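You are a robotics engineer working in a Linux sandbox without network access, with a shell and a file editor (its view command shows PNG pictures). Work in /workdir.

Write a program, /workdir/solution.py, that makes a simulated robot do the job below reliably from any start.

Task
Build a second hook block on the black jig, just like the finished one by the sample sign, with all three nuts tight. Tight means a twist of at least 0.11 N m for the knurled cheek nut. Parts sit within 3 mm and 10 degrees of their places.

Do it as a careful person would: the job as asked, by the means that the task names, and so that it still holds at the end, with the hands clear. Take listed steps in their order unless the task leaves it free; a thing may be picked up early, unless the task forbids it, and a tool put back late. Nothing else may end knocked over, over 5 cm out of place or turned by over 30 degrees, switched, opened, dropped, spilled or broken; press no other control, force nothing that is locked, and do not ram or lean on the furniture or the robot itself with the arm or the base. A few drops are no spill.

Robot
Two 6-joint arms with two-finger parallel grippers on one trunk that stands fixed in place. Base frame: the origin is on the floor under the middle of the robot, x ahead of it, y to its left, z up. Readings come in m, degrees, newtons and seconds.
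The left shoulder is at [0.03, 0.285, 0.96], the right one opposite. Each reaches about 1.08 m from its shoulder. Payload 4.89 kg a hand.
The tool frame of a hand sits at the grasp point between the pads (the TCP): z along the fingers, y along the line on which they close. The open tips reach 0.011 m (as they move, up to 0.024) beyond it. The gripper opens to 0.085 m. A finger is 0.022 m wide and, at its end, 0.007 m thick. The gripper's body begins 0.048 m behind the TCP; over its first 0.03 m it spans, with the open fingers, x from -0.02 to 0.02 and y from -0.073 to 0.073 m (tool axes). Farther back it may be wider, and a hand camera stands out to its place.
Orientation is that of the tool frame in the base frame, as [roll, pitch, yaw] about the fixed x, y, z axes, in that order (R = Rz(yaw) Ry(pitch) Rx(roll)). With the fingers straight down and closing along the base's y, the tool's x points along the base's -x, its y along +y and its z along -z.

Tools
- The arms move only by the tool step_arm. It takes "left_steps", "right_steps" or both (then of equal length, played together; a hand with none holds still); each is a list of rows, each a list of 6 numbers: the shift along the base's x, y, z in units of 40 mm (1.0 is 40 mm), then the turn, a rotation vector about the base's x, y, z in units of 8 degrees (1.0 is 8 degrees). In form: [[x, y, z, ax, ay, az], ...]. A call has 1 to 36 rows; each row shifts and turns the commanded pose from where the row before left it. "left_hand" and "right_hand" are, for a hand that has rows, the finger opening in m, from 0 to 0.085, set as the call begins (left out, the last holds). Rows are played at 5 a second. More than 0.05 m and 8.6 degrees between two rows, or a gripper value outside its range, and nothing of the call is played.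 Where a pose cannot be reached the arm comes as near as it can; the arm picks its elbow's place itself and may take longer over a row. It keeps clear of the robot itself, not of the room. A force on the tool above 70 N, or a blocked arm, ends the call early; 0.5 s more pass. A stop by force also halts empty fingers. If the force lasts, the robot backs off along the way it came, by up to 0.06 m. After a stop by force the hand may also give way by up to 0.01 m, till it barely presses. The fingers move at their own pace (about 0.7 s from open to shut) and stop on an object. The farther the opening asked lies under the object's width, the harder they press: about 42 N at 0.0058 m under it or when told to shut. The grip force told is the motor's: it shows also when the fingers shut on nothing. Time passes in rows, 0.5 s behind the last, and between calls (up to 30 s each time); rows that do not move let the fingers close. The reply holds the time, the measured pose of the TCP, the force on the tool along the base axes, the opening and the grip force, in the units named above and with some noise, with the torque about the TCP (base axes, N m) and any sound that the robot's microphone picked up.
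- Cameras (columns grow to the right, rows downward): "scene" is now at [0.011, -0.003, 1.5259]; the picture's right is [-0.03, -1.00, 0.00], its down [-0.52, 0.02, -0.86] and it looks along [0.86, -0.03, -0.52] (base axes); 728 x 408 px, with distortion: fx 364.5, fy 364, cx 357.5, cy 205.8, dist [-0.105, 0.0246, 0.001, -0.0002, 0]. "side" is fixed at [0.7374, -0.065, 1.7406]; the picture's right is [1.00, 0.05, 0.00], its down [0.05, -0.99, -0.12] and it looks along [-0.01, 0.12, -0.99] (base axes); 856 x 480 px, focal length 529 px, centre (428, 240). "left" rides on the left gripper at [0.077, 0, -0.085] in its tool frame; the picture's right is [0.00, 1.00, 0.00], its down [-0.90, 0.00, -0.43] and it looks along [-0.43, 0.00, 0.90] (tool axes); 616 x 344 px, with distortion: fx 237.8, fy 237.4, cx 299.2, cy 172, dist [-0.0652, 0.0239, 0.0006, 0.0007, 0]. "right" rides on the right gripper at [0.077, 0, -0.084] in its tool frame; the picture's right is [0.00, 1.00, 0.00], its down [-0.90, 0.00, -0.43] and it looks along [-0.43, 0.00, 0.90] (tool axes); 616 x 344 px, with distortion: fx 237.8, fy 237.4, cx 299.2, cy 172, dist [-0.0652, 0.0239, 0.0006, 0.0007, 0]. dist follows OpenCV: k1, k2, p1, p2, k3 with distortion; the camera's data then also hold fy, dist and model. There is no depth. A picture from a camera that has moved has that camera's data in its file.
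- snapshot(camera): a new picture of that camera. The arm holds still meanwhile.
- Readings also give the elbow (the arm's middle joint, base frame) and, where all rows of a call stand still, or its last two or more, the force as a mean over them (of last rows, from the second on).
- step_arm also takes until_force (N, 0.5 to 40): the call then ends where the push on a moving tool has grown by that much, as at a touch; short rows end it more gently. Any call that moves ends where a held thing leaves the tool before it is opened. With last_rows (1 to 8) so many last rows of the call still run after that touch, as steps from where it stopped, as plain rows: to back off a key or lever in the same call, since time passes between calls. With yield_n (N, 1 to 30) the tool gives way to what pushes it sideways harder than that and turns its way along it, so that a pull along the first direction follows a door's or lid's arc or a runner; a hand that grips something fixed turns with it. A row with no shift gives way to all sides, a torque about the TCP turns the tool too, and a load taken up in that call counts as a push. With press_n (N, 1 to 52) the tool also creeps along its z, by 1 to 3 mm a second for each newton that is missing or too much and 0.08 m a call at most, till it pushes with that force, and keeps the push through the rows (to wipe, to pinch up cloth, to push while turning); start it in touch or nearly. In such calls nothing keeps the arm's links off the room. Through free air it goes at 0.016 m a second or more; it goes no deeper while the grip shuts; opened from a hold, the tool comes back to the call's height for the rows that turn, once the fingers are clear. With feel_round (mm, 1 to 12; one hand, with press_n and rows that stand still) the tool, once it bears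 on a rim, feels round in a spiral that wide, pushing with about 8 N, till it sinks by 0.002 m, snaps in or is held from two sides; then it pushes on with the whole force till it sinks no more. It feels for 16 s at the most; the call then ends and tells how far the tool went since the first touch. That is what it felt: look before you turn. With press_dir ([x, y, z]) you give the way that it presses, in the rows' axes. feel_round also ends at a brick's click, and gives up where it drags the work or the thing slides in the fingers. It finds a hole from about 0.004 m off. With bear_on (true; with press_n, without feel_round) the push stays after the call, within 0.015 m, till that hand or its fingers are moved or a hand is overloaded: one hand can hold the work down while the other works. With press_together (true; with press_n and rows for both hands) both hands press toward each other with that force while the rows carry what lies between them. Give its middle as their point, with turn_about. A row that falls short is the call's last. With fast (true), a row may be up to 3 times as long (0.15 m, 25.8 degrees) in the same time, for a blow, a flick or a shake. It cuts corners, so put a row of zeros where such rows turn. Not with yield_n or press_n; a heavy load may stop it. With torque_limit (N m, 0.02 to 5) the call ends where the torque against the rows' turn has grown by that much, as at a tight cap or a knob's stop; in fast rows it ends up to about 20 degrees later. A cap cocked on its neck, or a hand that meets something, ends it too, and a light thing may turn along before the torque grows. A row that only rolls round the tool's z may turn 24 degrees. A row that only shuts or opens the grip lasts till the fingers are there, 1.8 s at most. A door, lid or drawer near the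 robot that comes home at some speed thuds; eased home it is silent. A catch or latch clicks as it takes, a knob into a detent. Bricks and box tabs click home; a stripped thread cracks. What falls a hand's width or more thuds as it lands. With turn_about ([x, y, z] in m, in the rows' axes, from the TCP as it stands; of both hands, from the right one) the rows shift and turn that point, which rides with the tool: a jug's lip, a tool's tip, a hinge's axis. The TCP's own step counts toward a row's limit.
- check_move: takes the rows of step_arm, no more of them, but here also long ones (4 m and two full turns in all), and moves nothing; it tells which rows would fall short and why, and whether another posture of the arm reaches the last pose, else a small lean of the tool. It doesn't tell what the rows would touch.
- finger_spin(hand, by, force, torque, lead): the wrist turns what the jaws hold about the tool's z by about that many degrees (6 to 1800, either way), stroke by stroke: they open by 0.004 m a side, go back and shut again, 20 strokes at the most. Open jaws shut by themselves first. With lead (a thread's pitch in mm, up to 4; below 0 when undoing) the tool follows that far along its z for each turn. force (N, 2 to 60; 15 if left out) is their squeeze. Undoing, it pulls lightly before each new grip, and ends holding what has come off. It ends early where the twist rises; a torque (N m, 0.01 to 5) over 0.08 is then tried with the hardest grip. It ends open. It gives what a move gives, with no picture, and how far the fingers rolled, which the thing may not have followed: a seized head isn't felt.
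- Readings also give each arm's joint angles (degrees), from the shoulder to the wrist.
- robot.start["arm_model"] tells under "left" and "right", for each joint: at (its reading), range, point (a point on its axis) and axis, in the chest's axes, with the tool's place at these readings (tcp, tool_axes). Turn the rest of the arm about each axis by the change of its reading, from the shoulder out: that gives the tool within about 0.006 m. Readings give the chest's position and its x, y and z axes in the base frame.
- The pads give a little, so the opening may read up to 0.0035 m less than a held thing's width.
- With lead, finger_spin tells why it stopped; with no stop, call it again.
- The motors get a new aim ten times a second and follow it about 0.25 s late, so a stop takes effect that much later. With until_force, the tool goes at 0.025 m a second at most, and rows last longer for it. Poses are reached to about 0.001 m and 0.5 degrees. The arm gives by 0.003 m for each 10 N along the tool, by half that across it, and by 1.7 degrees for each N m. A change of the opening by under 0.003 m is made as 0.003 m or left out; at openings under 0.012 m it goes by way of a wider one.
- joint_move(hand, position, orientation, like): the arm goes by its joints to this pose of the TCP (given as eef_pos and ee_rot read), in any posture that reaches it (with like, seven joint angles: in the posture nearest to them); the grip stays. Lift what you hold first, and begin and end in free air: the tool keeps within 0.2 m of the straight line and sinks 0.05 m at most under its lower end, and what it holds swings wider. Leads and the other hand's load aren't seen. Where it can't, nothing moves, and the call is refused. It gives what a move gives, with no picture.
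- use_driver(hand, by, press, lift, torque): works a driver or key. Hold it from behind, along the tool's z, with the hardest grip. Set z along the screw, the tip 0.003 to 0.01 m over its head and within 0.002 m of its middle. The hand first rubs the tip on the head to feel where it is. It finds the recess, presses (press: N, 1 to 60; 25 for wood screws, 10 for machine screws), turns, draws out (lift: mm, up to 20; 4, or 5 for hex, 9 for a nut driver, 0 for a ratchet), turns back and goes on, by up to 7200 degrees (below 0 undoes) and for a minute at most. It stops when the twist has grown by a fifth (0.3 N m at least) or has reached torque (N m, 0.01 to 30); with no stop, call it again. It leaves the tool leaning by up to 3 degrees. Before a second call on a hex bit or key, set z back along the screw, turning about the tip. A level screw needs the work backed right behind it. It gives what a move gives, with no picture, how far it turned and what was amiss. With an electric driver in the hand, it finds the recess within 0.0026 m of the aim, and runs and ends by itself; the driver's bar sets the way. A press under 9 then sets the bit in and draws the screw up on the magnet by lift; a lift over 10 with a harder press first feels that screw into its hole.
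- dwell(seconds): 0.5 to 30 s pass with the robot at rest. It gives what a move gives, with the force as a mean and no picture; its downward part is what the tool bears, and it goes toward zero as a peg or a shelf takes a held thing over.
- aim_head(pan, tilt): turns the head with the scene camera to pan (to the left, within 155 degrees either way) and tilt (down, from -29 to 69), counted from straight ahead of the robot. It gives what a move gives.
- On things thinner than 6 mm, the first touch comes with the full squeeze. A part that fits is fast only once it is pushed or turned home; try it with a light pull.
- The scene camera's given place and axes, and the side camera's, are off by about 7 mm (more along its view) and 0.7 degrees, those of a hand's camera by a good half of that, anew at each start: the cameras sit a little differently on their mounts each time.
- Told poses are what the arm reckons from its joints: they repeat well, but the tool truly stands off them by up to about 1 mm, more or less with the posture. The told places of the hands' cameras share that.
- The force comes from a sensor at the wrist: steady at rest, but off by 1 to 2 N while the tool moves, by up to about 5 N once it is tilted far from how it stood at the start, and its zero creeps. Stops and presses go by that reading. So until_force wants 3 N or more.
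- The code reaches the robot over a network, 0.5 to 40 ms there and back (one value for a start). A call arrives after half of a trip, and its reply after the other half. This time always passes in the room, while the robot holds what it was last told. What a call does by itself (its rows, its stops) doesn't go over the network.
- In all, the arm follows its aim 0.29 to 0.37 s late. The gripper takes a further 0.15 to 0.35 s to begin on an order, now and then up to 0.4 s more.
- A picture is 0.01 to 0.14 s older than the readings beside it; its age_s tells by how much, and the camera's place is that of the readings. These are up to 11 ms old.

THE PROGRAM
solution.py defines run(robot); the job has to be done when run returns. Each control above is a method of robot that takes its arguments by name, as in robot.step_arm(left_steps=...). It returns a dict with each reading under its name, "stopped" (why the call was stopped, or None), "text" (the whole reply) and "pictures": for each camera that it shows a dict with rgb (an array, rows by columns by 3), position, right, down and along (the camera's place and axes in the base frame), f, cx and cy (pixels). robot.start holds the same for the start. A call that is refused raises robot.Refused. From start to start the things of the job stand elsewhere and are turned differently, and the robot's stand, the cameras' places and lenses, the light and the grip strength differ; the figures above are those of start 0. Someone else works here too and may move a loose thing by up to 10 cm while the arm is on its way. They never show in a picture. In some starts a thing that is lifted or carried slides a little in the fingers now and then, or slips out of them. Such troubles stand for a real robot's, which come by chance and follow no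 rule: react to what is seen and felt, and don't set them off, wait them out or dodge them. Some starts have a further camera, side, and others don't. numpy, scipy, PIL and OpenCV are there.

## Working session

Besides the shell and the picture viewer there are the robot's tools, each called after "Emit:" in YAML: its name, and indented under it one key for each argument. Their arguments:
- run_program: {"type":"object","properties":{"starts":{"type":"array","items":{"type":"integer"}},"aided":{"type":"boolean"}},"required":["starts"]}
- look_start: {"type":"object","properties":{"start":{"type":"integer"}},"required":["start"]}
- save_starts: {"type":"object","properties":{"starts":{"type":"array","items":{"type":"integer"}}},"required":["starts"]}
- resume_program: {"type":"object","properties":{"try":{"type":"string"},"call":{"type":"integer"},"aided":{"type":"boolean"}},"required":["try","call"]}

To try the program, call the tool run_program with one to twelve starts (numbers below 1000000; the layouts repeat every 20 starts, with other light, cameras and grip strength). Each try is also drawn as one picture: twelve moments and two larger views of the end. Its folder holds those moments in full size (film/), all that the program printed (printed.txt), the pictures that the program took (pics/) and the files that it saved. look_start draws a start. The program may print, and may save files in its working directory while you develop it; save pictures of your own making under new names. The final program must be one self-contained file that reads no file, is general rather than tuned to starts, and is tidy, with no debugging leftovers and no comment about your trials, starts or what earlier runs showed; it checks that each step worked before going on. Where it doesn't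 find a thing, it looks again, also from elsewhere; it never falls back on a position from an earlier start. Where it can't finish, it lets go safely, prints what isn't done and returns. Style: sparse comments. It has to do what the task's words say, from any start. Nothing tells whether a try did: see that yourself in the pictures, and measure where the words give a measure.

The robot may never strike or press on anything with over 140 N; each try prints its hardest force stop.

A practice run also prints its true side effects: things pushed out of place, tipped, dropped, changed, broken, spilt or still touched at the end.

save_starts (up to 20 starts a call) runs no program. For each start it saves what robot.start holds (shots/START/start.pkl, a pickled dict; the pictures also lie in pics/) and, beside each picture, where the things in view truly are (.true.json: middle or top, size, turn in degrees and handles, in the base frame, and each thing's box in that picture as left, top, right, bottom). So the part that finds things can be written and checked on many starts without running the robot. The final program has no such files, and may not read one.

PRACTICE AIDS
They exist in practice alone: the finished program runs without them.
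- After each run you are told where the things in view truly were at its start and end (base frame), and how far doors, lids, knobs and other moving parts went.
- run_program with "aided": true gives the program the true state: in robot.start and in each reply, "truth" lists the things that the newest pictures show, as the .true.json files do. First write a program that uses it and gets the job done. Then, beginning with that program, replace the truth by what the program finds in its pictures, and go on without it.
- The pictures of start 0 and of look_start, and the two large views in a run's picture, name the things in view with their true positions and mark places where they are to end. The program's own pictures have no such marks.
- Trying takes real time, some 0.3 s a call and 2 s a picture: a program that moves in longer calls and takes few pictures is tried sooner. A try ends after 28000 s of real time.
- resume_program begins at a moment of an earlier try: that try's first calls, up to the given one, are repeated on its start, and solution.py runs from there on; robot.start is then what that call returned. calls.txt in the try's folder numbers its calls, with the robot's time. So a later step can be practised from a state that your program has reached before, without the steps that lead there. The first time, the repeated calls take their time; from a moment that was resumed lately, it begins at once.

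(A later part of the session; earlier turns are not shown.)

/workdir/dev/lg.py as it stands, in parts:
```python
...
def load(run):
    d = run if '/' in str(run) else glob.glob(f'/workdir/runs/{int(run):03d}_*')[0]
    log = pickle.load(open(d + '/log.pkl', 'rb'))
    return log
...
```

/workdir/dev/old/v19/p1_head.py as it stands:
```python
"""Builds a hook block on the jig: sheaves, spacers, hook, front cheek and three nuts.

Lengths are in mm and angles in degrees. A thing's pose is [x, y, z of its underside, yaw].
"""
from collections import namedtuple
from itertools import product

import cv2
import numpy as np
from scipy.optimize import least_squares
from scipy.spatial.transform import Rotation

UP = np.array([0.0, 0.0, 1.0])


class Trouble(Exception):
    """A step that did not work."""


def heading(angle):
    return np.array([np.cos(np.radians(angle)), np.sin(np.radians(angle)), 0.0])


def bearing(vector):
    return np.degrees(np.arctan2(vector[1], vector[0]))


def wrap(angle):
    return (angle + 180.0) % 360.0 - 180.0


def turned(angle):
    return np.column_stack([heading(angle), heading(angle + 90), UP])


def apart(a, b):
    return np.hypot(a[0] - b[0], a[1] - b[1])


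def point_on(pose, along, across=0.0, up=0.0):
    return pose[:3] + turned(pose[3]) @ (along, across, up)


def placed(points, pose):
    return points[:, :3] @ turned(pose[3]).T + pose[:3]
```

```bash
cd /workdir; sed -n 1,340p dev/p6_job.py
```

```text
# ---------------------------------------------------------------- the job

ATTEMPTS = 10
OVERVIEWS = ((700, 0), (560, 0), (820, -200), (820, 200), (600, -300), (600, 300))
CARRYING = 18.0  # a row's length with a part in the fingers
SEATED = 1.5  # a nut no higher than this over its seat may already bear on the cheek
# A nut's twist in N m: it bears on the cheek; the least accepted; aimed at in a grip; aimed at under a press.
SNUG, ENOUGH, FIRM, TIGHT = 0.07, 0.125, 0.16, 0.21


class Thing:
    """A loose part; raised is its height over the bench, tilt the pitch and roll of one that is not level."""

    def __init__(self, kind, pose, raised, tilt, blocked):
        self.kind, self.pose = kind, np.array(pose, float)
        self.raised, self.tilt, self.blocked = raised, np.array(tilt), blocked

    @property
    def is_low(self):
        """So low an edge is only caught by the corners of leaning fingers that stand on the bench."""
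        return self.raised + self.kind.grip < -1

    def penalty(self, yaw):
        """Grips near one at which the fingers met something are avoided."""
        handle = point_on(self.pose, self.kind.handle)
        return sum(30 * np.cos(np.radians(yaw - other)) ** 2
                   for place, other in self.blocked if apart(place, handle) < 10)


class Hold:
    """A part in the fingers, and the place it was taken from."""

    def __init__(self, arm, kind, pose, lean):
        self.arm, self.kind, self.origin, self.lean = arm, kind, pose.copy(), lean
        self.offset = (pose[:3] - arm.tcp) @ arm.axes
        self.twist = pose[3] - arm.yaw
        self.seen = self.offset

    def pose(self):
        return np.r_[self.arm.tcp + self.arm.axes @ self.offset, self.arm.yaw + self.twist]

    def hand_at(self, pose, up=0.0):
        """TCP, yaw and lean that bring the part to up over pose."""
        yaw = pose[3] - self.twist
        return pose[:3] + up * UP - tool_axes(yaw, self.lean) @ self.offset, yaw, self.lean


class Tightening:
    """A hand's work on the nut whose seat is at centre."""

    def __init__(self, stroke, centre):
        self.arm, self.lean, self.first, self.last = stroke
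        self.centre, self.yaws, self.idle = centre, np.linspace(self.last, self.first, 3), []
        for yaw in self.yaws:
            self.arm.move(self.on_top(yaw) + 13 * UP, yaw, self.lean, stride=20, opening=12)
            self.idle.append(self.arm.twist(centre, 5))
        dbg('idle', np.array(self.idle) * 10)

    def on_top(self, yaw):
        height = NUT_HEIGHT + finger_drop(12, self.lean)
        return self.centre + height * UP + corner_offset(self.lean) * heading(yaw)

    def twist(self):
        idle = np.interp(self.arm.yaw, self.yaws, self.idle)
        twist = self.arm.twist(self.centre) - idle
        return self.arm.twist(self.centre, 3) - idle if twist > ENOUGH - 0.01 else twist

    def touch(self):
        """Sets the finger tips on the nut; gives its height over its seat."""
        arm, tcp = self.arm, self.on_top(self.first) + 9 * UP
        arm.move(tcp + 4 * UP, self.first, self.lean, stride=20, opening=12)
        arm.move(tcp, self.first, self.lean, stride=4, until_force=5)
        arm.home_in(tcp, self.first, self.lean)
        arm.sink(14, 4, 1)
        dbg('nut top', arm.lowest - self.centre[2] - NUT_HEIGHT, arm.tcp - tcp, arm.reading('wrist_force'))
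        return arm.lowest - self.centre[2] - NUT_HEIGHT

    def press(self):
        """Turns the nut by the tips that bear on it, which twists harder than a grip; gives the last twist."""
        arm, felt = self.arm, [0.0]
        with suppress(Slipped):
            for force in range(24, 41, 2):
                way = arm.axes[:, 2] - UP
                arm.orbit(-7.5, corner_offset(self.lean), press_n=force,
                          press_dir=(way / np.linalg.norm(way)).tolist())
                felt.append(self.twist())
                dbg('press', felt[-1] * 10, arm.reading('wrist_force'), arm.tcp - self.on_top(arm.yaw))
                if felt[-1] > TIGHT or arm.yaw < self.last + 7 or apart(arm.tcp, self.on_top(arm.yaw)) > 5.5:
                    break
        arm.lift_off(self.on_top(self.first)[2] + 5)
        return felt[-1]

    def spin(self, gap):
        """Runs the nut down between the fingers till they slip on it; gives the twist reached."""
        arm, radius, felt = self.arm, overhang(self.lean), [0.0]
        tcp = gripping(NUT, np.r_[self.centre, 0], self.first, self.lean) + 1.2 * UP
        free = 360 * max(gap - SEATED, 0) / PITCH

        def turning():
            return felt[-1] < FIRM and sum(twist > SNUG for twist in felt) < 20 and free > -1200

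        arm.move(tcp + 20 * UP, self.first, self.lean, opening=NUT.width + 8)
        arm.move(tcp, self.first, self.lean, stride=4, until_force=5)
        while turning():
            arm.orbit(self.first - arm.yaw, radius)
            arm.home_in(tcp, self.first, self.lean)
            arm.jaws(NUT.width - 8)
            if not arm.holds(NUT):
                raise Trouble("the nut is not between the fingers")
            while turning() and arm.yaw > self.last + 4:
                step = min(max(free, 5 if max(felt[-3:]) > SNUG else 12), arm.yaw - self.last)
                arm.orbit(-step, radius)
                free -= step
                felt.append(self.twist())
                dbg('spin', round(step), felt[-1] * 10, arm.width, arm.reading('grip_force'), arm.reading('wrist_force'), arm.tcp - tcp)
            arm.jaws(NUT.width + 8)
        arm.move(arm.tcp + 20 * UP)
        return max(felt[-20:])


class Job:
    def __init__(self, robot):
        self.rig = Rig(robot)
        self.jig = self.sample = self.rest = self.active = self.hold = None
        self.loose, self.done, self.known, self.blocked, self.touches = [], [], [], [], []
        self.tight, self.surveys, self.stale, self.relaid = set(), 0, True, False

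    # ------------------------------------------------------------ what is where

    @property
    def bench(self):
        return self.jig[2] - JIG_HEIGHT

    @property
    def safe_height(self):
        return self.jig[2] + PIN_TIP + 10

    def seat_pose(self, seat):
        return np.r_[point_on(self.jig, seat.along, up=seat.height), self.jig[3]]

    def things(self, kind):
        return [thing for thing in self.loose if thing.kind is kind]

    def wanted(self, kind):
        return sum(seat.kind is kind and seat not in self.done for seat in SEATS)

    def blocks(self, without=None):
        blocks = placed_blocks(JIG_BLOCKS, self.jig)
        for known, pose in ((SAMPLE.blocks, self.sample), (REST_BLOCKS, self.rest)):
            if pose is not None:
                blocks += placed_blocks(known, pose)
        for seat in self.done:
            blocks += placed_blocks(seat.kind.blocks, self.seat_pose(seat))
        for thing in self.loose:
            if thing is not without:
                blocks += placed_blocks(thing.kind.blocks, thing.pose)
        return blocks

    def free_spots(self, margin, blocks):
        """Places on the bench, amid the things seen so far, that have margin of room round them."""
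        hull = cv2.convexHull(np.float32([self.jig[:2], self.sample[:2], *self.known]))
        spots = [np.r_[point_on(self.jig, along, across, -JIG_HEIGHT), 0]
                 for along in range(-250, 251, 20) for across in range(-160, 41, 20)]
        return [spot for spot in spots if room_at(spot, blocks) > margin
                and cv2.pointPolygonTest(hull, (float(spot[0]), float(spot[1])), True) > 0]

    def outline(self):
        """The jig's edges as seen from above, with the parts that are on it."""
        lines = JIG.lines
        for seat in self.done:
            cover = placed_blocks(seat.kind.blocks, np.array([seat.along, 0, seat.height, 0]))
            lines = np.vstack([lines[gaps(lines, cover) >= 0],
                               shifted(seat.kind.shape, seat.along, seat.height).lines])
        return shape([lines])

    def screens(self, over=0.0):
        """Drums for the parts on the jig that stand higher than over and hide what is behind them."""
        drums = [(seat.along + along + x, 0, radius + 0.5, seat.height + (7 if radius > 12 and top > 8 else 0),
                  seat.height + top) for seat in self.done for along, length, _, radius, top in seat.kind.blocks
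                 for x in np.linspace(-length, length, int(length / 4) + 1)]
        return np.array([drum for drum in drums if drum[4] > over]).reshape(-1, 5)

    # ------------------------------------------------------------ getting about

    def rise(self, arm):
        if self.jig is not None and arm.lowest < self.safe_height - 6:
            arm.move(arm.tcp + (self.safe_height - arm.lowest) * UP, stride=20)

    def park(self, arm):
        self.rise(arm)
        arm.move(np.array([430.0, 380 * arm.side, 1020]), 180, 0)

    def travel(self, arm, tcp, yaw, lean, opening=None):
        if self.active is not arm:
            self.park(self.rig.left if arm is self.rig.right else self.rig.right)
            self.active = arm
        self.rise(arm)
        arm.move(arm.drawn_in(tcp, yaw, lean), yaw, lean, CARRYING if self.hold else 40, opening=opening)

    def nearest_arm(self, point):
        return min(self.rig.arms, key=lambda arm: apart(arm.foot, point))

    def look_down(self, arm, point, height, yaw, lean=0, opening=None, back=70.0):
        """A picture from over point, with the TCP at that height and the fingers out of the way."""
        slant = np.radians(lean)
        back = (back - (height - point[2]) * np.sin(slant)) / np.cos(slant)
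        self.travel(arm, np.r_[point[:2], height] - back * heading(yaw), yaw, lean, opening)
        return arm.look()

    def look_from(self, point, turn, opening=85):
        arm = self.nearest_arm(point)
        self.jig[2] = arm.bench + JIG_HEIGHT
        return self.look_down(arm, point, self.jig[2] + 75, arm.swing(point) + 180 + turn, 0, opening, 50)

    # ------------------------------------------------------------ finding

    def find_jig(self):
        model = self.outline()
        height, doubt = (775.0, 50) if self.sample is None else (self.jig[2], 0)
        for spot in OVERVIEWS:
            arm = self.nearest_arm(spot)
            self.travel(arm, np.r_[spot, 1020.0], 180, 0, opening=85)
            view = arm.look()
            if self.sample is not None:
                view.mask(placed(SAMPLE_SHAPE.lines, self.sample))
            rough = best_of(matches(view, model, view.ahead(z), 330, np.arange(0, 360, 4.0), 2.5)[0]
                            for z in around(height, doubt, 25))
            sight = (rough.pose[:3] - view.eye) / (rough.pose[2] - view.eye[2])
            match = best_of(matches(view, model, rough.pose[:3] + up * sight, 8, around(rough.pose[3], 4), 1.2)[0]
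                            for up in around(0, 0.72 * doubt, 6))
            dbg('find_jig', rough.pose, rough.support, match.pose, match.support)
            if match.support > 0.48:
                self.jig = match.pose
                return
        raise Trouble("the jig was not found")

    def calibrate(self, arm):
        """Looks at the bare jig from several sides to learn how the hand's camera really sits."""
        views, poses = [], []
        for turn, lean, ahead in ((0, 15, 10), (-70, 0, 20), (0, 0, 60), (70, 0, 20), (0, 0, 0)):
            yaw = arm.swing(self.jig) + 180 + turn
            self.travel(arm, self.jig[:3] - ahead * heading(yaw) + 80 * UP, yaw, lean, opening=85)
            arm.mount = np.zeros(6)
            view = arm.look()
            rough = best_of(matches(view, JIG, self.jig + (0, 0, dz, 0), 25, around(self.jig[3], 3), 1.0)[0]
                            for dz in around(0, 15, 5))
            found = fit([view], JIG, rough.pose, (0, 1, 2, 3), (4, 3, 2, 1.25))
            dbg('cal', rough.pose, rough.support, found.pose, found.support)
            if found.support > 0.5:
                views.append(view)
                poses.append(found.pose)
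        if len(views) < 4 or np.ptp(poses, axis=0)[:2].max() > 20:
            raise Trouble("the jig is not where it was seen")
        arm.mount, self.jig = fit_mount(views, poses)
        arm.bench, arm.sightings = self.bench, (views, poses)
        dbg('seen mount', arm.name, arm.mount, self.jig)

    def prepare(self):
        self.find_jig()
        for arm in self.rig.arms:
            if arm.bench is None:
                self.calibrate(arm)

    def feel_bench(self, arm):
        """Touches a free spot of the bench, which settles the camera's place along the fingers."""
        if self.stale:
            self.survey()
        spots = [(apart(spot, self.jig) + 10 * max(0, arm.posture(spot[:3] + 90 * UP, 180)[0] - 770), spot)
                 for spot in self.free_spots(36, self.blocks())
                 if all(apart(spot, touch) > 30 for touch in self.touches)]
        if not spots:
            raise Trouble("no free spot of the bench was seen")
        spot = min(spots, key=lambda pair: pair[0])[1]
        yaw, tcp = arm.swing(spot) + 180, np.r_[spot[:2], arm.bench + finger_reach(20)]
        self.travel(arm, tcp + (self.safe_height - self.bench) * UP, yaw, 0, opening=20)
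        arm.move(tcp + 7 * UP, stride=5, until_force=5)
        touched = arm.sink(16, 3, 1)
        known = abs(arm.lowest - arm.bench) < 2 or any(abs(arm.lowest - touch[2]) < 1 for touch in self.touches)
        self.touches.append(np.r_[spot[:2], arm.lowest])
        if not (touched and known):
            raise Trouble("the bench was not felt where it was seen")
        arm.bench = arm.lowest
        arm.mount, jig = fit_mount(*arm.sightings, arm.bench + JIG_HEIGHT)
        self.jig[2] = jig[2]
        dbg('mount', arm.name, arm.mount, jig, 'at', spot)
        self.rise(arm)

    def see_jig(self, view):
        """Takes the jig's exact place from a close view; tells whether it was there."""
        closed = any(seat.kind is CHEEK for seat in self.done)
        screens = self.screens(STACK + PLATE if closed else 0)
        rough = matches(view, self.outline(), self.jig, 12, around(self.jig[3], 4), 0.8)[0]
        found = fit([view], CLOSED_BLOCK if closed else JIG, rough.pose, (0, 1, 3), screens=screens)
        if not closed:
            found = fit([view], BACK_CHEEK, found.pose, (0, 1, 3), (2, 1.25), screens)
        dbg('jig', rough.support, found.pose, found.support)
        if found.support > 0.42:
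            self.jig = found.pose
        return found.support > 0.42

    def check_jig(self):
        for turn in (0, 50, -50, 0, 90):
            if self.see_jig(self.look_from(self.jig, turn)):
                return
            if turn:
                self.find_jig()
        raise Trouble("the jig can't be made out")

    def survey(self):
        """Looks over the bench round the jig, from other spots each time, and lists the loose parts."""
        shift, turn, height = ((0, 0, 115), (45, 25, 130), (-45, -25, 130))[self.surveys % 3]
        self.surveys += 1
        spots = [point_on(self.jig, along + shift, across + shift / 2)
                 for along, across in ((280, -120), (280, 0), (95, 0), (95, -120),
                                       (-95, -120), (-95, 0), (-280, 0), (-280, -120))]
        views, yaw = [], self.jig[3] - 90 + turn
        for spot in sorted(spots, key=lambda spot: self.nearest_arm(spot) is not self.active):
            views.append(self.look_down(self.nearest_arm(spot), spot, self.jig[2] + height, yaw, 0, 85, 27))
        self.loose, self.stale = [], False
        samples = search(views, SAMPLE, self.bench)
        if samples and samples[0].support > 0.55:
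            self.sample = samples[0].pose
        if self.sample is None:
            self.stale = True
            raise Trouble("the sample was not found")
        if self.wanted(CHEEK):
            self.list_cheek(views)
        for kind in filter(self.wanted, SMALL_PARTS):
            for pose, support in search(views, kind, self.bench):
                if support < (0.6 if kind.is_round else 0.55) or len(self.things(kind)) == self.wanted(kind):
                    break
                if room_at(pose, self.blocks()) > 3:
                    dbg('seen', kind.name, pose, support)
                    self.note(kind, pose)

    def list_cheek(self, views):
        """The front cheek lies level on its rest or, if it has fallen, anyhow."""
        found = [each for up in (REST_HEIGHT, 0) for each in search(views, CHEEK, self.bench + up)
                 if min(apart(each.pose, self.jig), apart(each.pose, self.sample)) > 30]
        fits = [fit_tilted(view, CHEEK_SHAPE, each.pose)
```

```bash
cd /workdir; sed -n 340,700p dev/p6_job.py; cat dev/rec.py dev/cfg.py dev/build.sh
```

```text
        fits = [fit_tilted(view, CHEEK_SHAPE, each.pose)
                for each in found for view in nearest_views(views, CHEEK, each.pose)[:2]]
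        if not fits or best_of(fits).support < 0.65:
            return
        best, level = best_of(fits), best_of(found)
        pose = np.median([each.pose for each in fits if each.support > best.support - 0.08
                          and (abs(each.pose - best.pose) < 6).all()], axis=0)
        dbg('seen front cheek', level.pose, level.support, pose, best.support)
        slack = 5, 5, 9 if self.rest is None else 2.5, 5, 2.2, 4.5
        if level.support > 0.55 and (abs(pose - np.r_[level.pose, 0, 0]) < slack).all():
            thing = self.note(CHEEK, level.pose)
            if thing.raised > REST_HEIGHT / 2 and self.rest is None:
                self.rest = level.pose.copy()
        else:
            self.note(CHEEK, pose[:4], pose[4:])

    def note(self, kind, pose, tilt=(0.0, 0.0)):
        self.loose.append(Thing(kind, pose, pose[2] - self.bench, tilt, self.blocked))
        self.known.append(pose[:2].copy())
        return self.loose[-1]

    def is_seated(self, seat, view=None):
        """Whether a part of the seat's kind is seen on it, in that view or from other sides."""
        kind = seat.kind
        for turn in (0, 60, -60):
            pose = self.seat_pose(seat)
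            seen = view if view and not turn else self.look_from(pose, turn)
            poses = [pose + (0, 0, up, 0) for up in ((0, 5) if kind is NUT else (0,))]
            if kind is HOOK:
                poses = [pose + (0, 0, 0, yaw) for yaw in around(0, 30, 6)]
            found = best_of(fit([seen], kind.shape, start, freedom(kind)) for start in poses)
            dbg('seated?', seat.name, turn, found.pose - pose, found.support, seen.shows(kind, found.pose))
            if found.support > 0.4 and apart(found.pose, pose) < 3 and seen.shows(kind, found.pose):
                return True
        return False

    # ------------------------------------------------------------ carrying

    def pick(self, thing, grasp):
        arm, yaw, lean = grasp
        kind, free = thing.kind, freedom(thing.kind)
        thing.pose[2] = arm.bench + thing.raised
        lift = self.safe_height - thing.pose[2]
        middle = point_on(thing.pose, BOWL / 2 if kind is HOOK else 0)
        height = gripping(kind, thing.pose, yaw, lean)[2] + lift
        view = self.look_down(arm, middle, height, yaw, lean, kind.width + 2 * FINGER_PLAY,
                              70 if kind.is_round else 60)
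        rough = matches(view, kind.shape, thing.pose, 14, around(thing.pose[3], 0 if kind.is_round else 8, 2), 0.7)[0]
        found = fit([view], kind.shape, rough.pose, free)
        dbg('found', kind.name, rough.support, found.pose, found.support, 'eye', (view.eye - found.pose[:3]) @ arm.axes)
        if found.support < 0.38 or not view.shows(kind, found.pose):
            raise Trouble(f"the {kind.name} is not where it was seen")
        yaw += wrap(found.pose[3] - thing.pose[3])
        pose = thing.pose = found.pose

        tcp = gripping(kind, pose, yaw, lean)
        tcp[2] = max(tcp[2], arm.bench + finger_drop(kind.width, lean) + 0.3)
        arm.move(tcp + lift * UP, yaw, lean)
        self.blocked.append((point_on(pose, kind.handle), yaw))
        arm.move(tcp + 4 * UP, yaw, lean, stride=5, until_force=5)
        arm.home_in(tcp + 4 * UP, yaw, lean)
        close = fit([arm.look()], kind.shape, pose, free)
        dbg('close', (close.pose - pose)[:3] @ arm.axes, close.support)
        if close.support < 0.33 or apart(close.pose, pose) > 4:
            self.blocked.pop()
            raise Trouble(f"the {kind.name} has been moved")
        touched = arm.sink(16, 3, 1)
        felt = arm.lowest - arm.bench
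        dbg('touch', arm.lowest, arm.bench)
        # A sheave's rim or a raised part can be taken with a finger standing on something flat.
        if not touched or not -3 < felt < (9 if kind in (TEAL, CREAM) else max(3, thing.raised + kind.grip + 1)):
            raise Trouble("the bench was not felt where it was seen")
        self.blocked.pop()
        if not thing.is_low:
            arm.move(np.r_[arm.tcp[:2], max(tcp[2] + felt * (felt < 2), arm.tcp[2] + 0.7)])

        arm.jaws(kind.width - 8)
        self.hold = Hold(arm, kind, pose, lean)
        view = arm.look()
        held = fit_tilted(view, kind.shape, pose) if thing.tilt.any() else fit([view], kind.shape, pose, free)
        dbg('gripped', arm.width, arm.reading('grip_force'), 'top', (pose[:3] - arm.tcp) @ arm.axes, 'held', (held.pose[:3] - arm.tcp) @ arm.axes, held.pose[3] - pose[3], held.support)
        if not arm.holds(kind) or held.support < 0.3:
            raise Trouble(f"the {kind.name} is not gripped well")
        # The jaws centre the part across them; along them the view from above is the better one.
        across = arm.axes[:, 1]
        centred = held.pose[:3] if kind is CHEEK else (held.pose[:3] + arm.tcp) / 2
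        pose = np.r_[pose[:3] + across * (across @ (centred - pose[:3])), held.pose[3]]
        self.hold = Hold(arm, kind, pose, lean)
        self.hold.seen = (held.pose[:3] - arm.tcp) @ arm.axes
        self.loose.remove(thing)
        arm.move(*self.hold.hand_at(pose, lift), stride=15)

    def set_down(self, pose):
        hold, arm = self.hold, self.hold.arm
        if apart(hold.pose(), pose) > 3:
            arm.move(arm.tcp + max(0, self.safe_height - hold.pose()[2]) * UP, stride=15)
            arm.move(*hold.hand_at(pose, self.safe_height - pose[2]), stride=CARRYING)
        arm.move(*hold.hand_at(pose, min(20, hold.pose()[2] - pose[2])), stride=15)
        arm.sink(24, 3)
        self.let_go()

    def let_go(self):
        arm, self.hold = self.hold.arm, None
        arm.jaws(arm.width + 9)
        self.rise(arm)

    def stage(self, thing):
        """Brings a part that can't go straight to its seat to a free spot between the arms, or to its rest."""
        kind, blocks = thing.kind, self.blocks(thing)
        # The rest may have been shifted, so it gets only every other turn.
        to_rest = self.relaid = kind is CHEEK and self.rest is not None and not self.relaid
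        if to_rest:
            self.rest[2] = self.bench + REST_HEIGHT
            goals = [np.r_[point_on(self.rest, along), self.rest[3]] for along in (3, 10, -4, 17, -10)]
        else:
            goals = self.free_spots(min(np.hypot(*kind.shape.lines[:, :2].T).max() + 20, 72), blocks)
            goals = sorted(goals, key=lambda spot: max(apart(spot, arm.foot) for arm in self.rig.arms))[:3]
        ways = []
        for grip in [fallen_cheek(thing.tilt, handle) for handle in range(-42, 43, 7)] if kind is CHEEK else [kind]:
            thing.kind = grip
            plan = best_transfer(self.rig.arms, thing, goals, not to_rest, blocks, self.safe_height)
            ways += [(plan.cost + abs(grip.handle) / 5, plan, grip)] if plan else []
        if not ways:
            raise Trouble(f"the {kind.name} is out of reach")
        _, plan, thing.kind = min(ways, key=lambda way: way[0])
        dbg('stage', plan.cost, plan.grasp.arm.name, plan.grasp[1:], plan.goal, thing.kind.handle, thing.kind.width, thing.kind.grip)
        self.pick(thing, plan.grasp)
        self.set_down(plan.goal)
        return self.note(kind, plan.goal)

    def check_hold(self, view):
        """Makes sure that the part has not slid in the fingers, and blanks it out of the view."""
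        hold, arm, kind = self.hold, self.hold.arm, self.hold.kind
        held = fit([view], kind.shape, hold.pose(), freedom(kind))
        slide = np.linalg.norm((held.pose[:3] - arm.tcp) @ arm.axes - hold.seen)
        turn = held.pose[3] - hold.pose()[3]
        dbg('held', arm.width, (held.pose[:3] - arm.tcp) @ arm.axes - hold.seen, turn, held.support)
        if not arm.holds(kind) or held.support < 0.33 or slide > 2 or abs(turn) > 5:
            raise Trouble(f"the {kind.name} has slid in the fingers")
        hold.twist += turn
        lines = kind.shape.lines[:, :3] * (1.1, 1.1, 1)
        view.mask(placed(np.vstack([lines, lines * (1, 1, 0)]), held.pose))

    def put(self, seat, yaw):
        """Lowers the held part onto its pin; where it stops short, it tries a little aside."""
        hold, arm, kind = self.hold, self.hold.arm, seat.kind
        self.jig[2] = arm.bench + JIG_HEIGHT
        goal = np.r_[self.seat_pose(seat)[:3], yaw]
        tcp, hand_yaw, lean = hold.hand_at(goal, self.safe_height - goal[2])
        aside = 60 * heading(hand_yaw + 90) * (kind is CHEEK)
        aside *= np.sign(aside @ (arm.foot - tcp))
        middle = np.r_[(goal[:2] + self.jig[:2]) / 2, self.jig[2] + STACK]
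        view = self.look_down(arm, middle + aside, tcp[2], hand_yaw, lean, back=55)
        self.check_hold(view)
        if not self.see_jig(view):
            raise Trouble("the jig is not where it was seen")
        goal = np.r_[self.seat_pose(seat)[:3], yaw if kind.is_round else self.jig[3]]
        arm.move(*hold.hand_at(goal, self.safe_height - goal[2]), stride=CARRYING)
        # A nut stops on the thread's start; a part well down its pin slides the rest by itself.
        near = 7.3 if kind is NUT else 2.5 if seat.height else 6
        height = PIN_TIP + 0.5 - seat.height
        arm.move(*hold.hand_at(goal, height + 2), stride=4, until_force=5)
        for along, across in ((0, 0), (1, 0), (-1, 0), (0, 1), (0, -1), (2, 0), (-2, 0), (1, 1), (1, -1)):
            aim = goal + np.r_[1.1 * arm.axes[:2, :2] @ (along, across), 0, 0]
            arm.home_in(*hold.hand_at(aim, height + 2))
            dbg('over', along, across, (hold.pose()[:3] - goal[:3]) @ arm.axes, wrap(hold.pose()[3] - goal[3]))
            arm.sink(height + 4, 4, 1 if height < 15 else 2)
            height = hold.pose()[2] - goal[2]
            if near < height < PIN_TIP - 4 - seat.height:
                dbg('firm from', height, arm.reading('wrist_force'))
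                arm.sink(height + 3, 10, 1)
                height = hold.pose()[2] - goal[2]
            dbg('sunk', height, (hold.pose()[:3] - goal[:3]) @ arm.axes, arm.reading('wrist_force'))
            if height < near:
                break
            arm.move(arm.tcp + 2 * UP)
        else:
            raise Trouble(f"the {seat.name} does not go onto its pin")
        if seat.height == 0:
            arm.move(arm.tcp + 1.5 * UP)
        self.let_go()

    def install(self, seat):
        kind = seat.kind
        if self.stale or not self.things(kind):
            self.survey()
            if len(self.things(kind)) < self.wanted(kind) and self.is_seated(seat):
                return self.done.append(seat)
        if not self.things(kind):
            raise Trouble(f"the {kind.name} was not found")

        def plan_for(thing):
            return best_transfer(self.rig.arms, thing, [self.seat_pose(seat)], kind.is_round,
                                 self.blocks(thing), self.safe_height), thing

        plan, thing = min(map(plan_for, self.things(kind)), key=lambda pair: pair[0].cost if pair[0] else np.inf)
        far = apart(thing.pose, self.nearest_arm(thing.pose).foot) > 900
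        if not plan or thing.tilt.any() or far and abs(plan.grasp.lean) > 24:
            plan, thing = plan_for(self.stage(thing))
        if not plan:
            raise Trouble(f"the {seat.name}'s place is out of reach")
        dbg('=== plan', seat.name, plan.cost, plan.grasp.arm.name, plan.grasp[1:], plan.goal[3] - thing.pose[3])
        self.pick(thing, plan.grasp)
        self.put(seat, plan.goal[3])
        if not self.is_seated(seat, plan.grasp.arm.look()):
            raise Trouble(f"the {seat.name} is not on its pin")
        self.done.append(seat)

    # ------------------------------------------------------------ finishing

    def hook_error(self):
        """How far the hook is swung away from the block's axis."""
        for turn in (0, 60, -60):
            view = self.look_from(point_on(self.jig, HOOK_PIN), turn)
            if self.see_jig(view):
                pose = self.seat_pose(HOOK_SEAT)
                rough = matches(view, BOWL_SHAPE, pose, 1, around(pose[3], 60, 2))[0]
                found = fit([view], BOWL_SHAPE, np.r_[pose[:3], rough.pose[3]], (3,))
                dbg('hook', rough.support, found.pose[3] - pose[3], found.support)
                if found.support > 0.35 and view.shows(HOOK, found.pose):
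                    return found.pose[3] - pose[3]
        raise Trouble("the hook can't be made out")

    def straighten_hook(self):
        """Closes the fingers loosely on the hook's bowl, which swings it into line."""
        error = self.hook_error()
        if abs(error) < 4:
            return
        bowl = HOOK._replace(width=30, grip=2)
        pose = np.r_[point_on(self.jig, HOOK_PIN + BOWL + 1, up=HOOK_SEAT.height), self.jig[3]]
        blocks = placed_blocks(CHEEK.blocks, self.seat_pose(CHEEK_SEAT))
        cost, arm, yaw, lean = min(((pose_cost(arm, bowl, pose, yaw, lean, blocks, self.safe_height) + abs(lean),
                                     arm, yaw, lean) for arm, yaw, lean
                                    in product(self.rig.arms, hand_yaws(bowl, pose), LEANS)), key=lambda way: way[0])
        if np.isinf(cost):
            raise Trouble("the hook is out of reach")
        tcp = gripping(bowl, pose, yaw, lean)
        opening = bowl.width + 10 + 2 * BOWL * abs(np.sin(np.radians(error)))
        self.travel(arm, tcp + (self.safe_height - pose[2]) * UP, yaw, lean, opening)
        arm.move(tcp, yaw, lean, stride=5, until_force=5)
        arm.home_in(tcp, yaw, lean)
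        arm.jaws(bowl.width + 1)
        arm.jaws(bowl.width + 10)
        if abs(self.hook_error()) > 6:
            raise Trouble("the hook is askew")

    def tighten(self, seat):
        """Runs a nut down its thread between the fingers and tightens it under their tips."""
        blocks = [block for block in self.blocks() if apart(block, self.seat_pose(seat)) > 1 or block[5] > 12]
        stroke = best_stroke(self.rig.arms, self.seat_pose(seat), blocks, self.safe_height)
        if not stroke:
            raise Trouble(f"the {seat.name} is out of reach")
        arm, lean, first, last = stroke
        dbg('=== stroke', seat.name, arm.name, lean, first, last)
        self.jig[2] = arm.bench + JIG_HEIGHT
        view = self.look_down(arm, self.seat_pose(seat), self.jig[2] + 75, (first + last) / 2, lean, 12, 55)
        if not self.see_jig(view):
            raise Trouble("the jig is not where it was seen")
        work = Tightening(stroke, self.seat_pose(seat)[:3])
        for _ in range(4):
            gap = work.touch()
            if gap < -3:
                self.done.remove(seat)
                raise Trouble(f"the {seat.name} is not on its pin")
            if gap > SEATED:
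                work.spin(gap)
            elif work.press() > FIRM or work.spin(gap) > ENOUGH:
                dbg('TIGHT', seat.name)
                self.tight.add(seat.name)
                return self.rise(arm)
        raise Trouble(f"the {seat.name} does not get tight")

    def complete(self, seat):
        self.tight.discard(seat.name)
        if seat not in self.done:
            self.install(seat)
        if seat.kind is CHEEK:
            self.straighten_hook()
        if seat.kind is NUT and SPIN:
            self.tighten(seat)

    def recover(self):
        """Frees the hand, putting back what it holds, and looks at the jig anew."""
        self.stale = True
        if self.hold and self.hold.arm.holds(self.hold.kind):
            self.set_down(self.hold.origin)
        self.hold = None
        if self.active:
            if self.active.reading("grip_force") > 5:
                self.active.jaws(self.active.width + 9)
            self.rise(self.active)
        if all(arm.bench for arm in self.rig.arms):
            self.check_jig()

    def insist(self, step, *arguments):
        for attempt in range(ATTEMPTS):
            try:
                if attempt:
                    self.recover()
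                return step(*arguments)
            except Trouble as trouble:
                dbg('!!! TROUBLE', trouble, self.active.tcp, self.active.width)
                print(f'[{_N[0]}]', str(trouble)[:70])  # dbg
                self.active.look()  # dbg
                if attempt == ATTEMPTS - 1:
                    raise

    def build(self):
        self.insist(self.prepare)
        for arm in self.rig.arms:
            self.insist(self.feel_bench, arm)
        for seat in SEATS + NUT_SEATS[:-1]:
            self.insist(self.complete, seat)
        self.insist(self.straighten_hook)

    def withdraw(self):
        try:
            if self.hold and self.hold.arm.holds(self.hold.kind):
                self.set_down(self.hold.origin)
        finally:
            if self.active:
                if self.active.reading("grip_force") > 5:
                    self.active.jaws(self.active.width + 9)
                self.park(self.active)


def run(robot):
    job, faults = Job(robot), []
    for step in (job.build, job.withdraw):
        try:
            step()
        except (Trouble, robot.Refused) as trouble:
            faults.append(str(trouble))
    left = [f"{seat.name} not fitted" for seat in SEATS if seat not in job.done]
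    left += [f"{seat.name} not tight" for seat in job.done if seat.kind is NUT and seat.name not in job.tight]
    if faults:
        print("Not finished:", "; ".join(faults + left))
    else:
        print("The hook block is built and its three nuts are tight.")

# ---- development recorder
import pickle as _pickle, traceback as _tb, os as _os, time as _time
class _Rec:
    def __init__(s, robot):
        s._r = robot; s.start = robot.start; s.Refused = robot.Refused; s.log = [('start', {}, s._slim(robot.start))]
    def _slim(s, o):
        o = dict(o)
        if o.get('pictures'):
            o['pictures'] = {c: {k: (cv2.imencode('.png', v)[1] if k == 'rgb' else v) for k, v in p.items()} for c, p in o['pictures'].items()}
        return o
    def __getattr__(s, name):
        f = getattr(s._r, name)
        def g(**k):
            o = f(**k); s.log.append((name, k, s._slim(o))); _N[0] = len(s.log) - 1; return o
        return g
_N = [0]
def dbg(*a):
    print(f'[{_N[0]}]', *[np.round(np.float64(x), 2).tolist() if isinstance(x, (np.ndarray, np.floating, float)) else x for x in a], file=open('dbg.txt', 'a'))
_run = run
def run(robot):
    r = _Rec(robot); t = _time.process_time()
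    try:
        _run(r)
    except Exception:
        print(_tb.format_exc())
    _pickle.dump(r.log, open('log.pkl', 'wb')); print('cpu', round(_time.process_time() - t, 1))
SPIN = True
#!/bin/bash
cd /workdir/dev; cat p1_head.py p2_shapes.py p3_vision.py p4_arm.py "$@" rec.py > ../solution.py
```

```bash
cd /workdir; ls runs | tail -30; cat dev/off.py dev/lg.py dev/calls.py; cat /tmp/sub.py
```

```text
018_start42
019_start60
019_start61
019_start64
019_start66
019_start68
019_start74
019_start75
019_start76
019_start77
019_start79
019_start80
019_start81
020_start76
021_start76
022_start76
023_start76
024_start76
025_start100
025_start101
025_start102
025_start103
025_start105
025_start107
025_start109
025_start110
025_start111
025_start112
025_start113
025_start121
import sys; sys.path.insert(0,'/workdir/dev')
from lg import *
exec(''.join(open('/workdir/dev/'+f).read() for f in ['p1_head.py','p2_shapes.py','p3_vision.py','p4_arm.py']))
np.set_printoptions(precision=2,suppress=True,linewidth=170)
def state(log,i):
    s={}
    for n,k,o in log[:i+1]: s.update(o)
    return s
def view(log,i,mount=np.zeros(6),cam=None):
    P=pics(log[i][2]); c=cam or list(P)[0]; v=View(P[c],np.array(mount,float)); s=state(log,i); v.cam=c
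    if c in('left','right'):
        v.tcp=1000*np.array(s[c+'_eef_pos']); v.R=Rotation.from_euler('xyz',s[c+'_ee_rot'],degrees=True).as_matrix(); v.w=1000*s[c+'_width']
        v.mask_gripper(v.tcp,v.R,v.w)
    return v
def overlay(v,model,pose,half=40,sc=7,screens=(),tag='',marks=True):
    pose=np.array(pose,float)
    e=find_edges(v,model,pose,1.25,screens); px=v.project(e[0]@turned(pose[3]).T+pose[:3])
    c=np.round(v.project(pose[:3]+model.lines[:,:3].mean(0)@turned(pose[3]).T)).astype(int) if len(model.lines) else px.mean(0).astype(int)
    hx,hy=half if hasattr(half,'__len__') else (half,half)
    M=np.float32([[sc,0,-sc*(c[0]-hx)],[0,sc,-sc*(c[1]-hy)]])
    im=v.rgb*(0.6+0.4*v.clear[...,None]); im=cv2.warpAffine(im,M,(int(2*hx*sc),int(2*hy*sc)),flags=cv2.INTER_CUBIC)
    im=np.clip(im,0,255).astype(np.uint8)[:,:,::-1].copy()
    if marks:
      for p,q,s in zip(px,e[1],e[4]):
        a=((p-c+(hx,hy))*sc).round().astype(int); b=((q-c+(hx,hy))*sc).round().astype(int)
        cv2.circle(im,tuple(map(int,a)),1,(0,255,0),-1)
        if s>0.3 and sc>3: cv2.line(im,tuple(map(int,a)),tuple(map(int,b)),(255,255,0),1)
    cv2.putText(im,str(tag),(4,14),0,0.5,(0,255,255),1)
    return im
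import re, json, os
def runinfo(d):
    f=d+'/dbg.txt' if os.path.exists(d+'/dbg.txt') else d+'/printed.txt'
    L=open(f).read().split('\n'); M={}
    for l in L:
        m=re.search(r'mount (\w+) (\[.*?\]) (\[.*?\])',l)
        if m: M[m[1]]=(np.array(json.loads(m[2])),np.array(json.loads(m[3])))
    return L,M
def mview(log,i,M):
    c=list(log[i][2]['pictures'])[0]
    v=view(log,i,M[c][0]); v.bench=M[c][1][2]-16; return v
def flat(v,pose,half,res,dz=0):
    hx,hy=half if hasattr(half,'__len__') else (half,half)
    U,V=np.meshgrid(np.arange(-hx,hx,res)+res/2,-(np.arange(-hy,hy,res)+res/2))
    P=np.stack([U,V,U*0+dz],-1)@turned(pose[3]).T+pose[:3]
    return sample(v.rgb,v.project(P),cv2.INTER_CUBIC)
import sys, pickle, cv2, numpy as np, glob
def load(run):
    d = run if '/' in str(run) else glob.glob(f'/workdir/runs/{int(run):03d}_*')[0]
    log = pickle.load(open(d + '/log.pkl', 'rb'))
    return log
def pics(o):
    return {c: {**p, 'rgb': cv2.imdecode(p['rgb'], 1)} for c, p in (o.get('pictures') or {}).items()}
def tile(ims, cols, out='/workdir/view/m.png'):
    ims = list(ims)
    while len(ims) % cols: ims.append(ims[0]*0)
    cv2.imwrite(out, np.vstack([np.hstack(ims[i:i+cols]) for i in range(0, len(ims), cols)]))
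if __name__ == '__main__':
    # run scale cols crop calls...
    a = sys.argv; log = load(a[1]); sc = float(a[2]); crop = None if a[4] == '-' else [int(x) for x in a[4].split(',')]
    idx = []
    for t in a[5:]:
        if ':' in t: lo, hi = map(int, t.split(':')); idx += [i for i in range(lo, min(hi+1, len(log))) if log[i][0] == 'snapshot']
        else: idx.append(int(t))
    ims = []
    for i in idx:
        im = list(pics(log[i][2]).values())[0]['rgb'][:, :, ::-1]
        if im.shape[0] != 344: im = cv2.resize(im, (616, 344))
        if crop: im = im[crop[1]:crop[3], crop[0]:crop[2]]
        im = cv2.resize(np.ascontiguousarray(im), None, fx=sc, fy=sc, interpolation=cv2.INTER_CUBIC)
        cv2.putText(im, str(i), (4, 14), 0, 0.5, (0, 255, 0), 1); ims.append(im)
    tile(ims, int(a[3]))
import sys; sys.path.insert(0,'/workdir/dev')
from off import *
log=load(sys.argv[1])
for i in range(int(sys.argv[2]),int(sys.argv[3])+1):
    n,k,o=log[i]
    if n!='step_arm': print(i,n); continue
    a='left' if 'left_steps' in k else 'right'; rows=np.array(k[a+'_steps'])
    print(i,len(rows),(rows.sum(0)*[40,40,40,8,8,8]).round(1),{x[-7:]:(b if not isinstance(b,list) else '') for x,b in k.items() if 'steps' not in x},np.round(np.array(o[a+'_eef_pos'])*1000,1),round(o[a+'_width']*1000,1),o[a+'_grip_force'],o[a+'_wrist_force'],o[a+'_wrist_torque'][2],(o['stopped'] or '')[:50])
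def sub(f,a,b,n=1):
    f='/workdir/dev/'+f
    s=open(f).read(); assert s.count(a)>=1,(f,a); assert n==0 or s.count(a)==n,(f,a,s.count(a)); open(f,'w').write(s.replace(a,b))
def between(f,a,b,new):
    f='/workdir/dev/'+f
    s=open(f).read(); i=s.index(a); j=s.index(b,i); open(f,'w').write(s[:i]+new+s[j:])
```

```bash
cd /workdir; ls runs/025_start121; grep -nE "^\[[0-9]+\] (jig|hook|===|!!!|TIGHT|nut top)" runs/025_start121/dbg.txt | cut -c1-150 | sed -n 1,200p
```

```text
calls.txt
dbg.txt
film
film.png
log.pkl
pics
printed.txt
solution.py
25:[50] === plan cream sheave 20.59 left (np.float64(180.0), 16) -30.0
27:[53] !!! TROUBLE the cream sheave is not where it was seen [849.7, 266.9, 851.1] 45.0
28:[57] jig 0.59 [930.11, -15.22, 776.12, 270.22] 0.83
38:[74] === plan cream sheave 20.49 left (np.float64(165.0), 16) -15.0
44:[86] jig 0.7 [930.2, -15.75, 776.87, 269.99] 0.81
48:[93] === plan teal sheave 23.99 left (np.float64(165.0), 16) -30.0
54:[105] jig 0.45 [930.14, -15.69, 776.87, 270.18] 0.77
58:[112] === plan lower spacer 21.41 right (np.float64(195.0), 8) 0.0
64:[125] jig 0.56 [929.79, -15.69, 776.12, 270.12] 0.79
68:[132] === plan hook 44.79 left (np.float64(111.49374447383983), -32) 178.63
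74:[145] jig 0.6 [930.16, -15.28, 776.87, 270.11] 0.71
78:[151] === plan upper spacer 38.64 left (np.float64(165.0), 24) -30.0
84:[163] jig 0.55 [930.14, -14.9, 776.87, 269.99] 0.69
88:[169] === plan front cheek 44.97 right (np.float64(277.9471803636427), 32) -7.96
94:[182] jig 0.36 [929.87, -15.08, 776.12, 269.95] 0.69
98:[190] jig 0.36 [931.35, -14.44, 776.12, 270.25] 0.73
99:[190] hook 0.86 -2.3 0.58
100:[190] === plan middle nut 30.36 right (np.float64(195.0), 16) 0.0
106:[202] jig 0.46 [931.38, -14.8, 776.12, 269.56] 0.65
110:[209] === stroke middle nut right 20 253.04 157.04
111:[211] jig 0.47 [931.1, -14.51, 776.12, 270.08] 0.67
113:[229] nut top 5.46 [-0.69, 0.37, -3.55] [-0.3, -0.5, 1.0]
166:[373] nut top 0.45 [-0.09, 0.37, -8.55] [-0.6, -0.3, 1.2]
180:[409] TIGHT middle nut
181:[409] === plan wide end nut 33.97 left (np.float64(150.0), 16) 0.0
187:[425] jig 0.44 [930.32, -15.23, 776.87, 269.12] 0.74
191:[431] === stroke wide end nut left 20 212.11 100.11
192:[433] jig 0.48 [930.24, -15.37, 776.87, 269.21] 0.72
194:[451] nut top 5.08 [0.18, 0.1, -3.91] [0.4, 0.8, 1.5]
260:[604] nut top 0.6 [-0.12, 0.5, -8.41] [-0.4, 1.5, 2.3]
268:[621] TIGHT wide end nut
269:[621] === plan hook end nut 24.28 right (np.float64(180.0), 8) 15.0
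275:[635] jig 0.4 [929.02, -15.45, 776.12, 270.08] 0.84
279:[642] === stroke hook end nut right 15 261.87 141.87
280:[644] jig 0.49 [929.33, -15.23, 776.12, 270.05] 0.8
282:[662] nut top 4.49 [-0.19, 0.34, -4.49] [-0.7, -0.5, 1.4]
384:[860] nut top -0.39 [-0.59, 0.04, -9.39] [-0.9, -0.6, 1.6]
393:[874] TIGHT hook end nut
394:[874] === stroke middle nut right 20 257.05 157.05
395:[876] jig 0.5 [929.53, -14.78, 776.12, 269.61] 0.7
397:[894] nut top 0.25 [-0.6, 0.11, -8.75] [-1.0, -0.8, 1.4]
404:[910] TIGHT middle nut
405:[910] === stroke wide end nut left 20 212.12 100.12
406:[913] jig 0.51 [929.81, -16.21, 776.87, 269.25] 0.75
408:[931] nut top 0.28 [-0.35, 0.14, -8.71] [0.3, 1.6, 2.2]
416:[948] TIGHT wide end nut
417:[951] jig 0.34 [928.95, -15.53, 776.12, 270.16] 0.82
418:[951] hook 0.85 -6.45 0.66
419:[958] jig 0.33 [930.13, -15.45, 776.12, 270.98] 0.75
420:[958] hook 0.83 -6.52 0.66
421:[958] !!! TROUBLE the hook is askew [895.8, -87.5, 852.1] 84.9
422:[961] jig 0.37 [930.05, -15.5, 776.12, 270.83] 0.79
423:[963] jig 0.32 [930.14, -15.54, 776.12, 270.71] 0.74
424:[963] hook 0.84 -6.19 0.62
425:[971] jig 0.32 [930.61, -15.5, 776.12, 271.41] 0.81
426:[971] hook 0.85 -6.49 0.67
427:[971] !!! TROUBLE the hook is askew [896.2, -87.7, 851.5] 85.3
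428:[974] jig 0.36 [930.43, -15.47, 776.12, 271.33] 0.83
429:[976] jig 0.32 [931.16, -15.42, 776.12, 271.19] 0.73
430:[976] hook 0.85 -5.84 0.62
431:[983] jig 0.31 [931.3, -15.45, 776.12, 272.09] 0.85
432:[983] hook 0.85 -6.12 0.65
433:[983] !!! TROUBLE the hook is askew [895.1, -89.2, 851.3] 85.3
434:[986] jig 0.35 [931.54, -15.53, 776.12, 272.0] 0.8
435:[988] jig 0.31 [931.53, -15.4, 776.12, 272.13] 0.84
436:[988] hook 0.85 -6.23 0.62
437:[997] jig 0.3 [932.06, -15.25, 776.12, 272.79] 0.86
438:[997] hook 0.84 -6.23 0.56
439:[997] !!! TROUBLE the hook is askew [895.6, -90.4, 852.2] 85.3
440:[1000] jig 0.35 [932.08, -15.52, 776.12, 272.83] 0.79
441:[1002] jig 0.3 [931.7, -15.44, 776.12, 272.76] 0.82
442:[1002] hook 0.84 -5.84 0.61
443:[1010] jig 0.3 [932.21, -15.6, 776.12, 273.67] 0.72
444:[1010] hook 0.85 -6.38 0.63
445:[1010] !!! TROUBLE the hook is askew [895.5, -89.6, 851.3] 84.9
446:[1013] jig 0.34 [932.46, -15.31, 776.12, 273.42] 0.77
447:[1015] jig 0.3 [932.59, -15.29, 776.12, 273.29] 0.77
448:[1015] hook 0.85 -5.92 0.57
449:[1022] jig 0.3 [933.88, -15.34, 776.12, 273.97] 0.79
450:[1022] hook 0.85 -5.88 0.62
```

```bash
cd /workdir; for d in runs/025_* runs/019_*; do echo $d $(grep -E "^\[[0-9]+\] hook " $d/dbg.txt | awk '{print $1 $4}' | head -8); done; cat runs/025_start121/printed.txt | tail -12
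```

```text
runs/025_start100 [199]-3.1 [858]-1.81
runs/025_start101 [371]-3.08
runs/025_start102 [200]-0.14 [768]-0.66
runs/025_start103 [178]1.21 [774]0.72
runs/025_start105 [176]0.59 [743]-0.46
runs/025_start107
runs/025_start109 [170]-3.16 [907]-1.15
runs/025_start110 [180]0.27 [785]0.89
runs/025_start111 [173]1.49 [857]1.02
runs/025_start112 [170]-1.38 [725]-0.49
runs/025_start113 [174]-0.92 [766]-0.64
runs/025_start121 [190]-2.3 [951]-6.45 [958]-6.52 [963]-6.19 [971]-6.49 [976]-5.84 [983]-6.12 [988]-6.23
runs/019_start60 [169]-0.87
runs/019_start61 [245]-3.74
runs/019_start64 [168]-0.27 [617]5.22 [624]2.76
runs/019_start66 [169]-0.08 [544]2.1
runs/019_start68 [247]-0.4
runs/019_start74 [200]-0.72
runs/019_start75 [175]0.64 [676]1.52
runs/019_start76
runs/019_start77 [178]0.05 [627]6.23 [637]1.53
runs/019_start79 [169]0.75 [492]4.61 [499]-0.55
runs/019_start80 [169]-1.2 [574]2.89
runs/019_start81 [223]4.6 [231]1.28
[53] the cream sheave is not where it was seen
[958] the hook is askew
[971] the hook is askew
[983] the hook is askew
[997] the hook is askew
[1010] the hook is askew
The hook block is built and its three nuts are tight.
cpu 67.5
```

```bash
cd /workdir; ls shots | head -30; ls shots/0 shots/0/pics; python3 -c "
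import json,glob
f=sorted(glob.glob('shots/0/pics/*side*.true.json')+glob.glob('shots/0/pics/*scene*.true.json'))[0]
for t in json.load(open(f)) if isinstance(json.load(open(f)),list) else json.load(open(f)).get('things'): print(t)
"
```

```text
0
1
10
11
12
13
14
15
16
17
18
19
2
3
4
5
6
7
8
9
shots/0:
pics
start.pkl

shots/0/pics:
000_left.json
000_left.png
000_left.true.json
000_right.json
000_right.png
000_right.true.json
000_scene.json
000_scene.png
000_scene.true.json
000_side.json
000_side.png
000_side.true.json
{'name': 'small cream sheave', 'centre': [0.853, 0.284, 0.772], 'size': [0.03, 0.03, 0.024], 'yaw': -164.0, 'tilt': 0, 'foot_top_z': [0.76, 0.784], 'box': [252, 273, 263, 279]}
{'name': 'large teal sheave', 'centre': [0.905, 0.078, 0.772], 'size': [0.05, 0.05, 0.024], 'yaw': 29.0, 'tilt': 0, 'foot_top_z': [0.76, 0.784], 'box': [317, 257, 333, 269]}
{'name': 'hook spacer', 'centre': [0.801, 0.146, 0.764], 'size': [0.016, 0.016, 0.008], 'yaw': -151.0, 'tilt': 0, 'foot_top_z': [0.76, 0.768], 'box': [297, 285, 304, 291]}
{'name': 'red hook', 'centre': [0.733, 0.145, 0.764], 'size': [0.06, 0.03, 0.008], 'yaw': 73.0, 'tilt': 0, 'foot_top_z': [0.76, 0.768], 'box': [288, 299, 309, 309]}
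{'name': 'hook spacer', 'centre': [0.822, 0.185, 0.764], 'size': [0.016, 0.016, 0.008], 'yaw': -27.0, 'tilt': 0, 'foot_top_z': [0.76, 0.768]}
{'name': 'front cheek', 'centre': [0.784, -0.004, 0.77], 'size': [0.134, 0.038, 0.002], 'yaw': -73.0, 'tilt': 0, 'foot_top_z': [0.769, 0.771], 'box': [329, 282, 373, 298]}
{'name': 'knurled cheek nut', 'centre': [0.874, -0.188, 0.765], 'size': [0.02, 0.02, 0.01], 'yaw': -73.0, 'tilt': 0, 'foot_top_z': [0.76, 0.77], 'box': [406, 266, 412, 272]}
{'name': 'knurled cheek nut', 'centre': [0.769, -0.205, 0.765], 'size': [0.02, 0.02, 0.01], 'yaw': 35.0, 'tilt': 0, 'foot_top_z': [0.76, 0.77], 'box': [417, 289, 423, 296]}
{'name': 'knurled cheek nut', 'centre': [0.76, -0.282, 0.765], 'size': [0.02, 0.02, 0.01], 'yaw': -33.0, 'tilt': 0, 'foot_top_z': [0.76, 0.77], 'box': [443, 290, 450, 297]}
{'name': 'finished hook block', 'centre': [0.855, -0.309, 0.779], 'size': [0.17, 0.05, 0.039], 'yaw': -90.0, 'tilt': 0, 'foot_top_z': [0.76, 0.799], 'box': [421, 261, 475, 278]}
{'name': 'cheek rest', 'centre': [0.785, -0.008, 0.764], 'size': [0.096, 0.044, 0.009], 'yaw': -73.0, 'tilt': 0, 'foot_top_z': [0.76, 0.769], 'box': [335, 282, 370, 301]}
```

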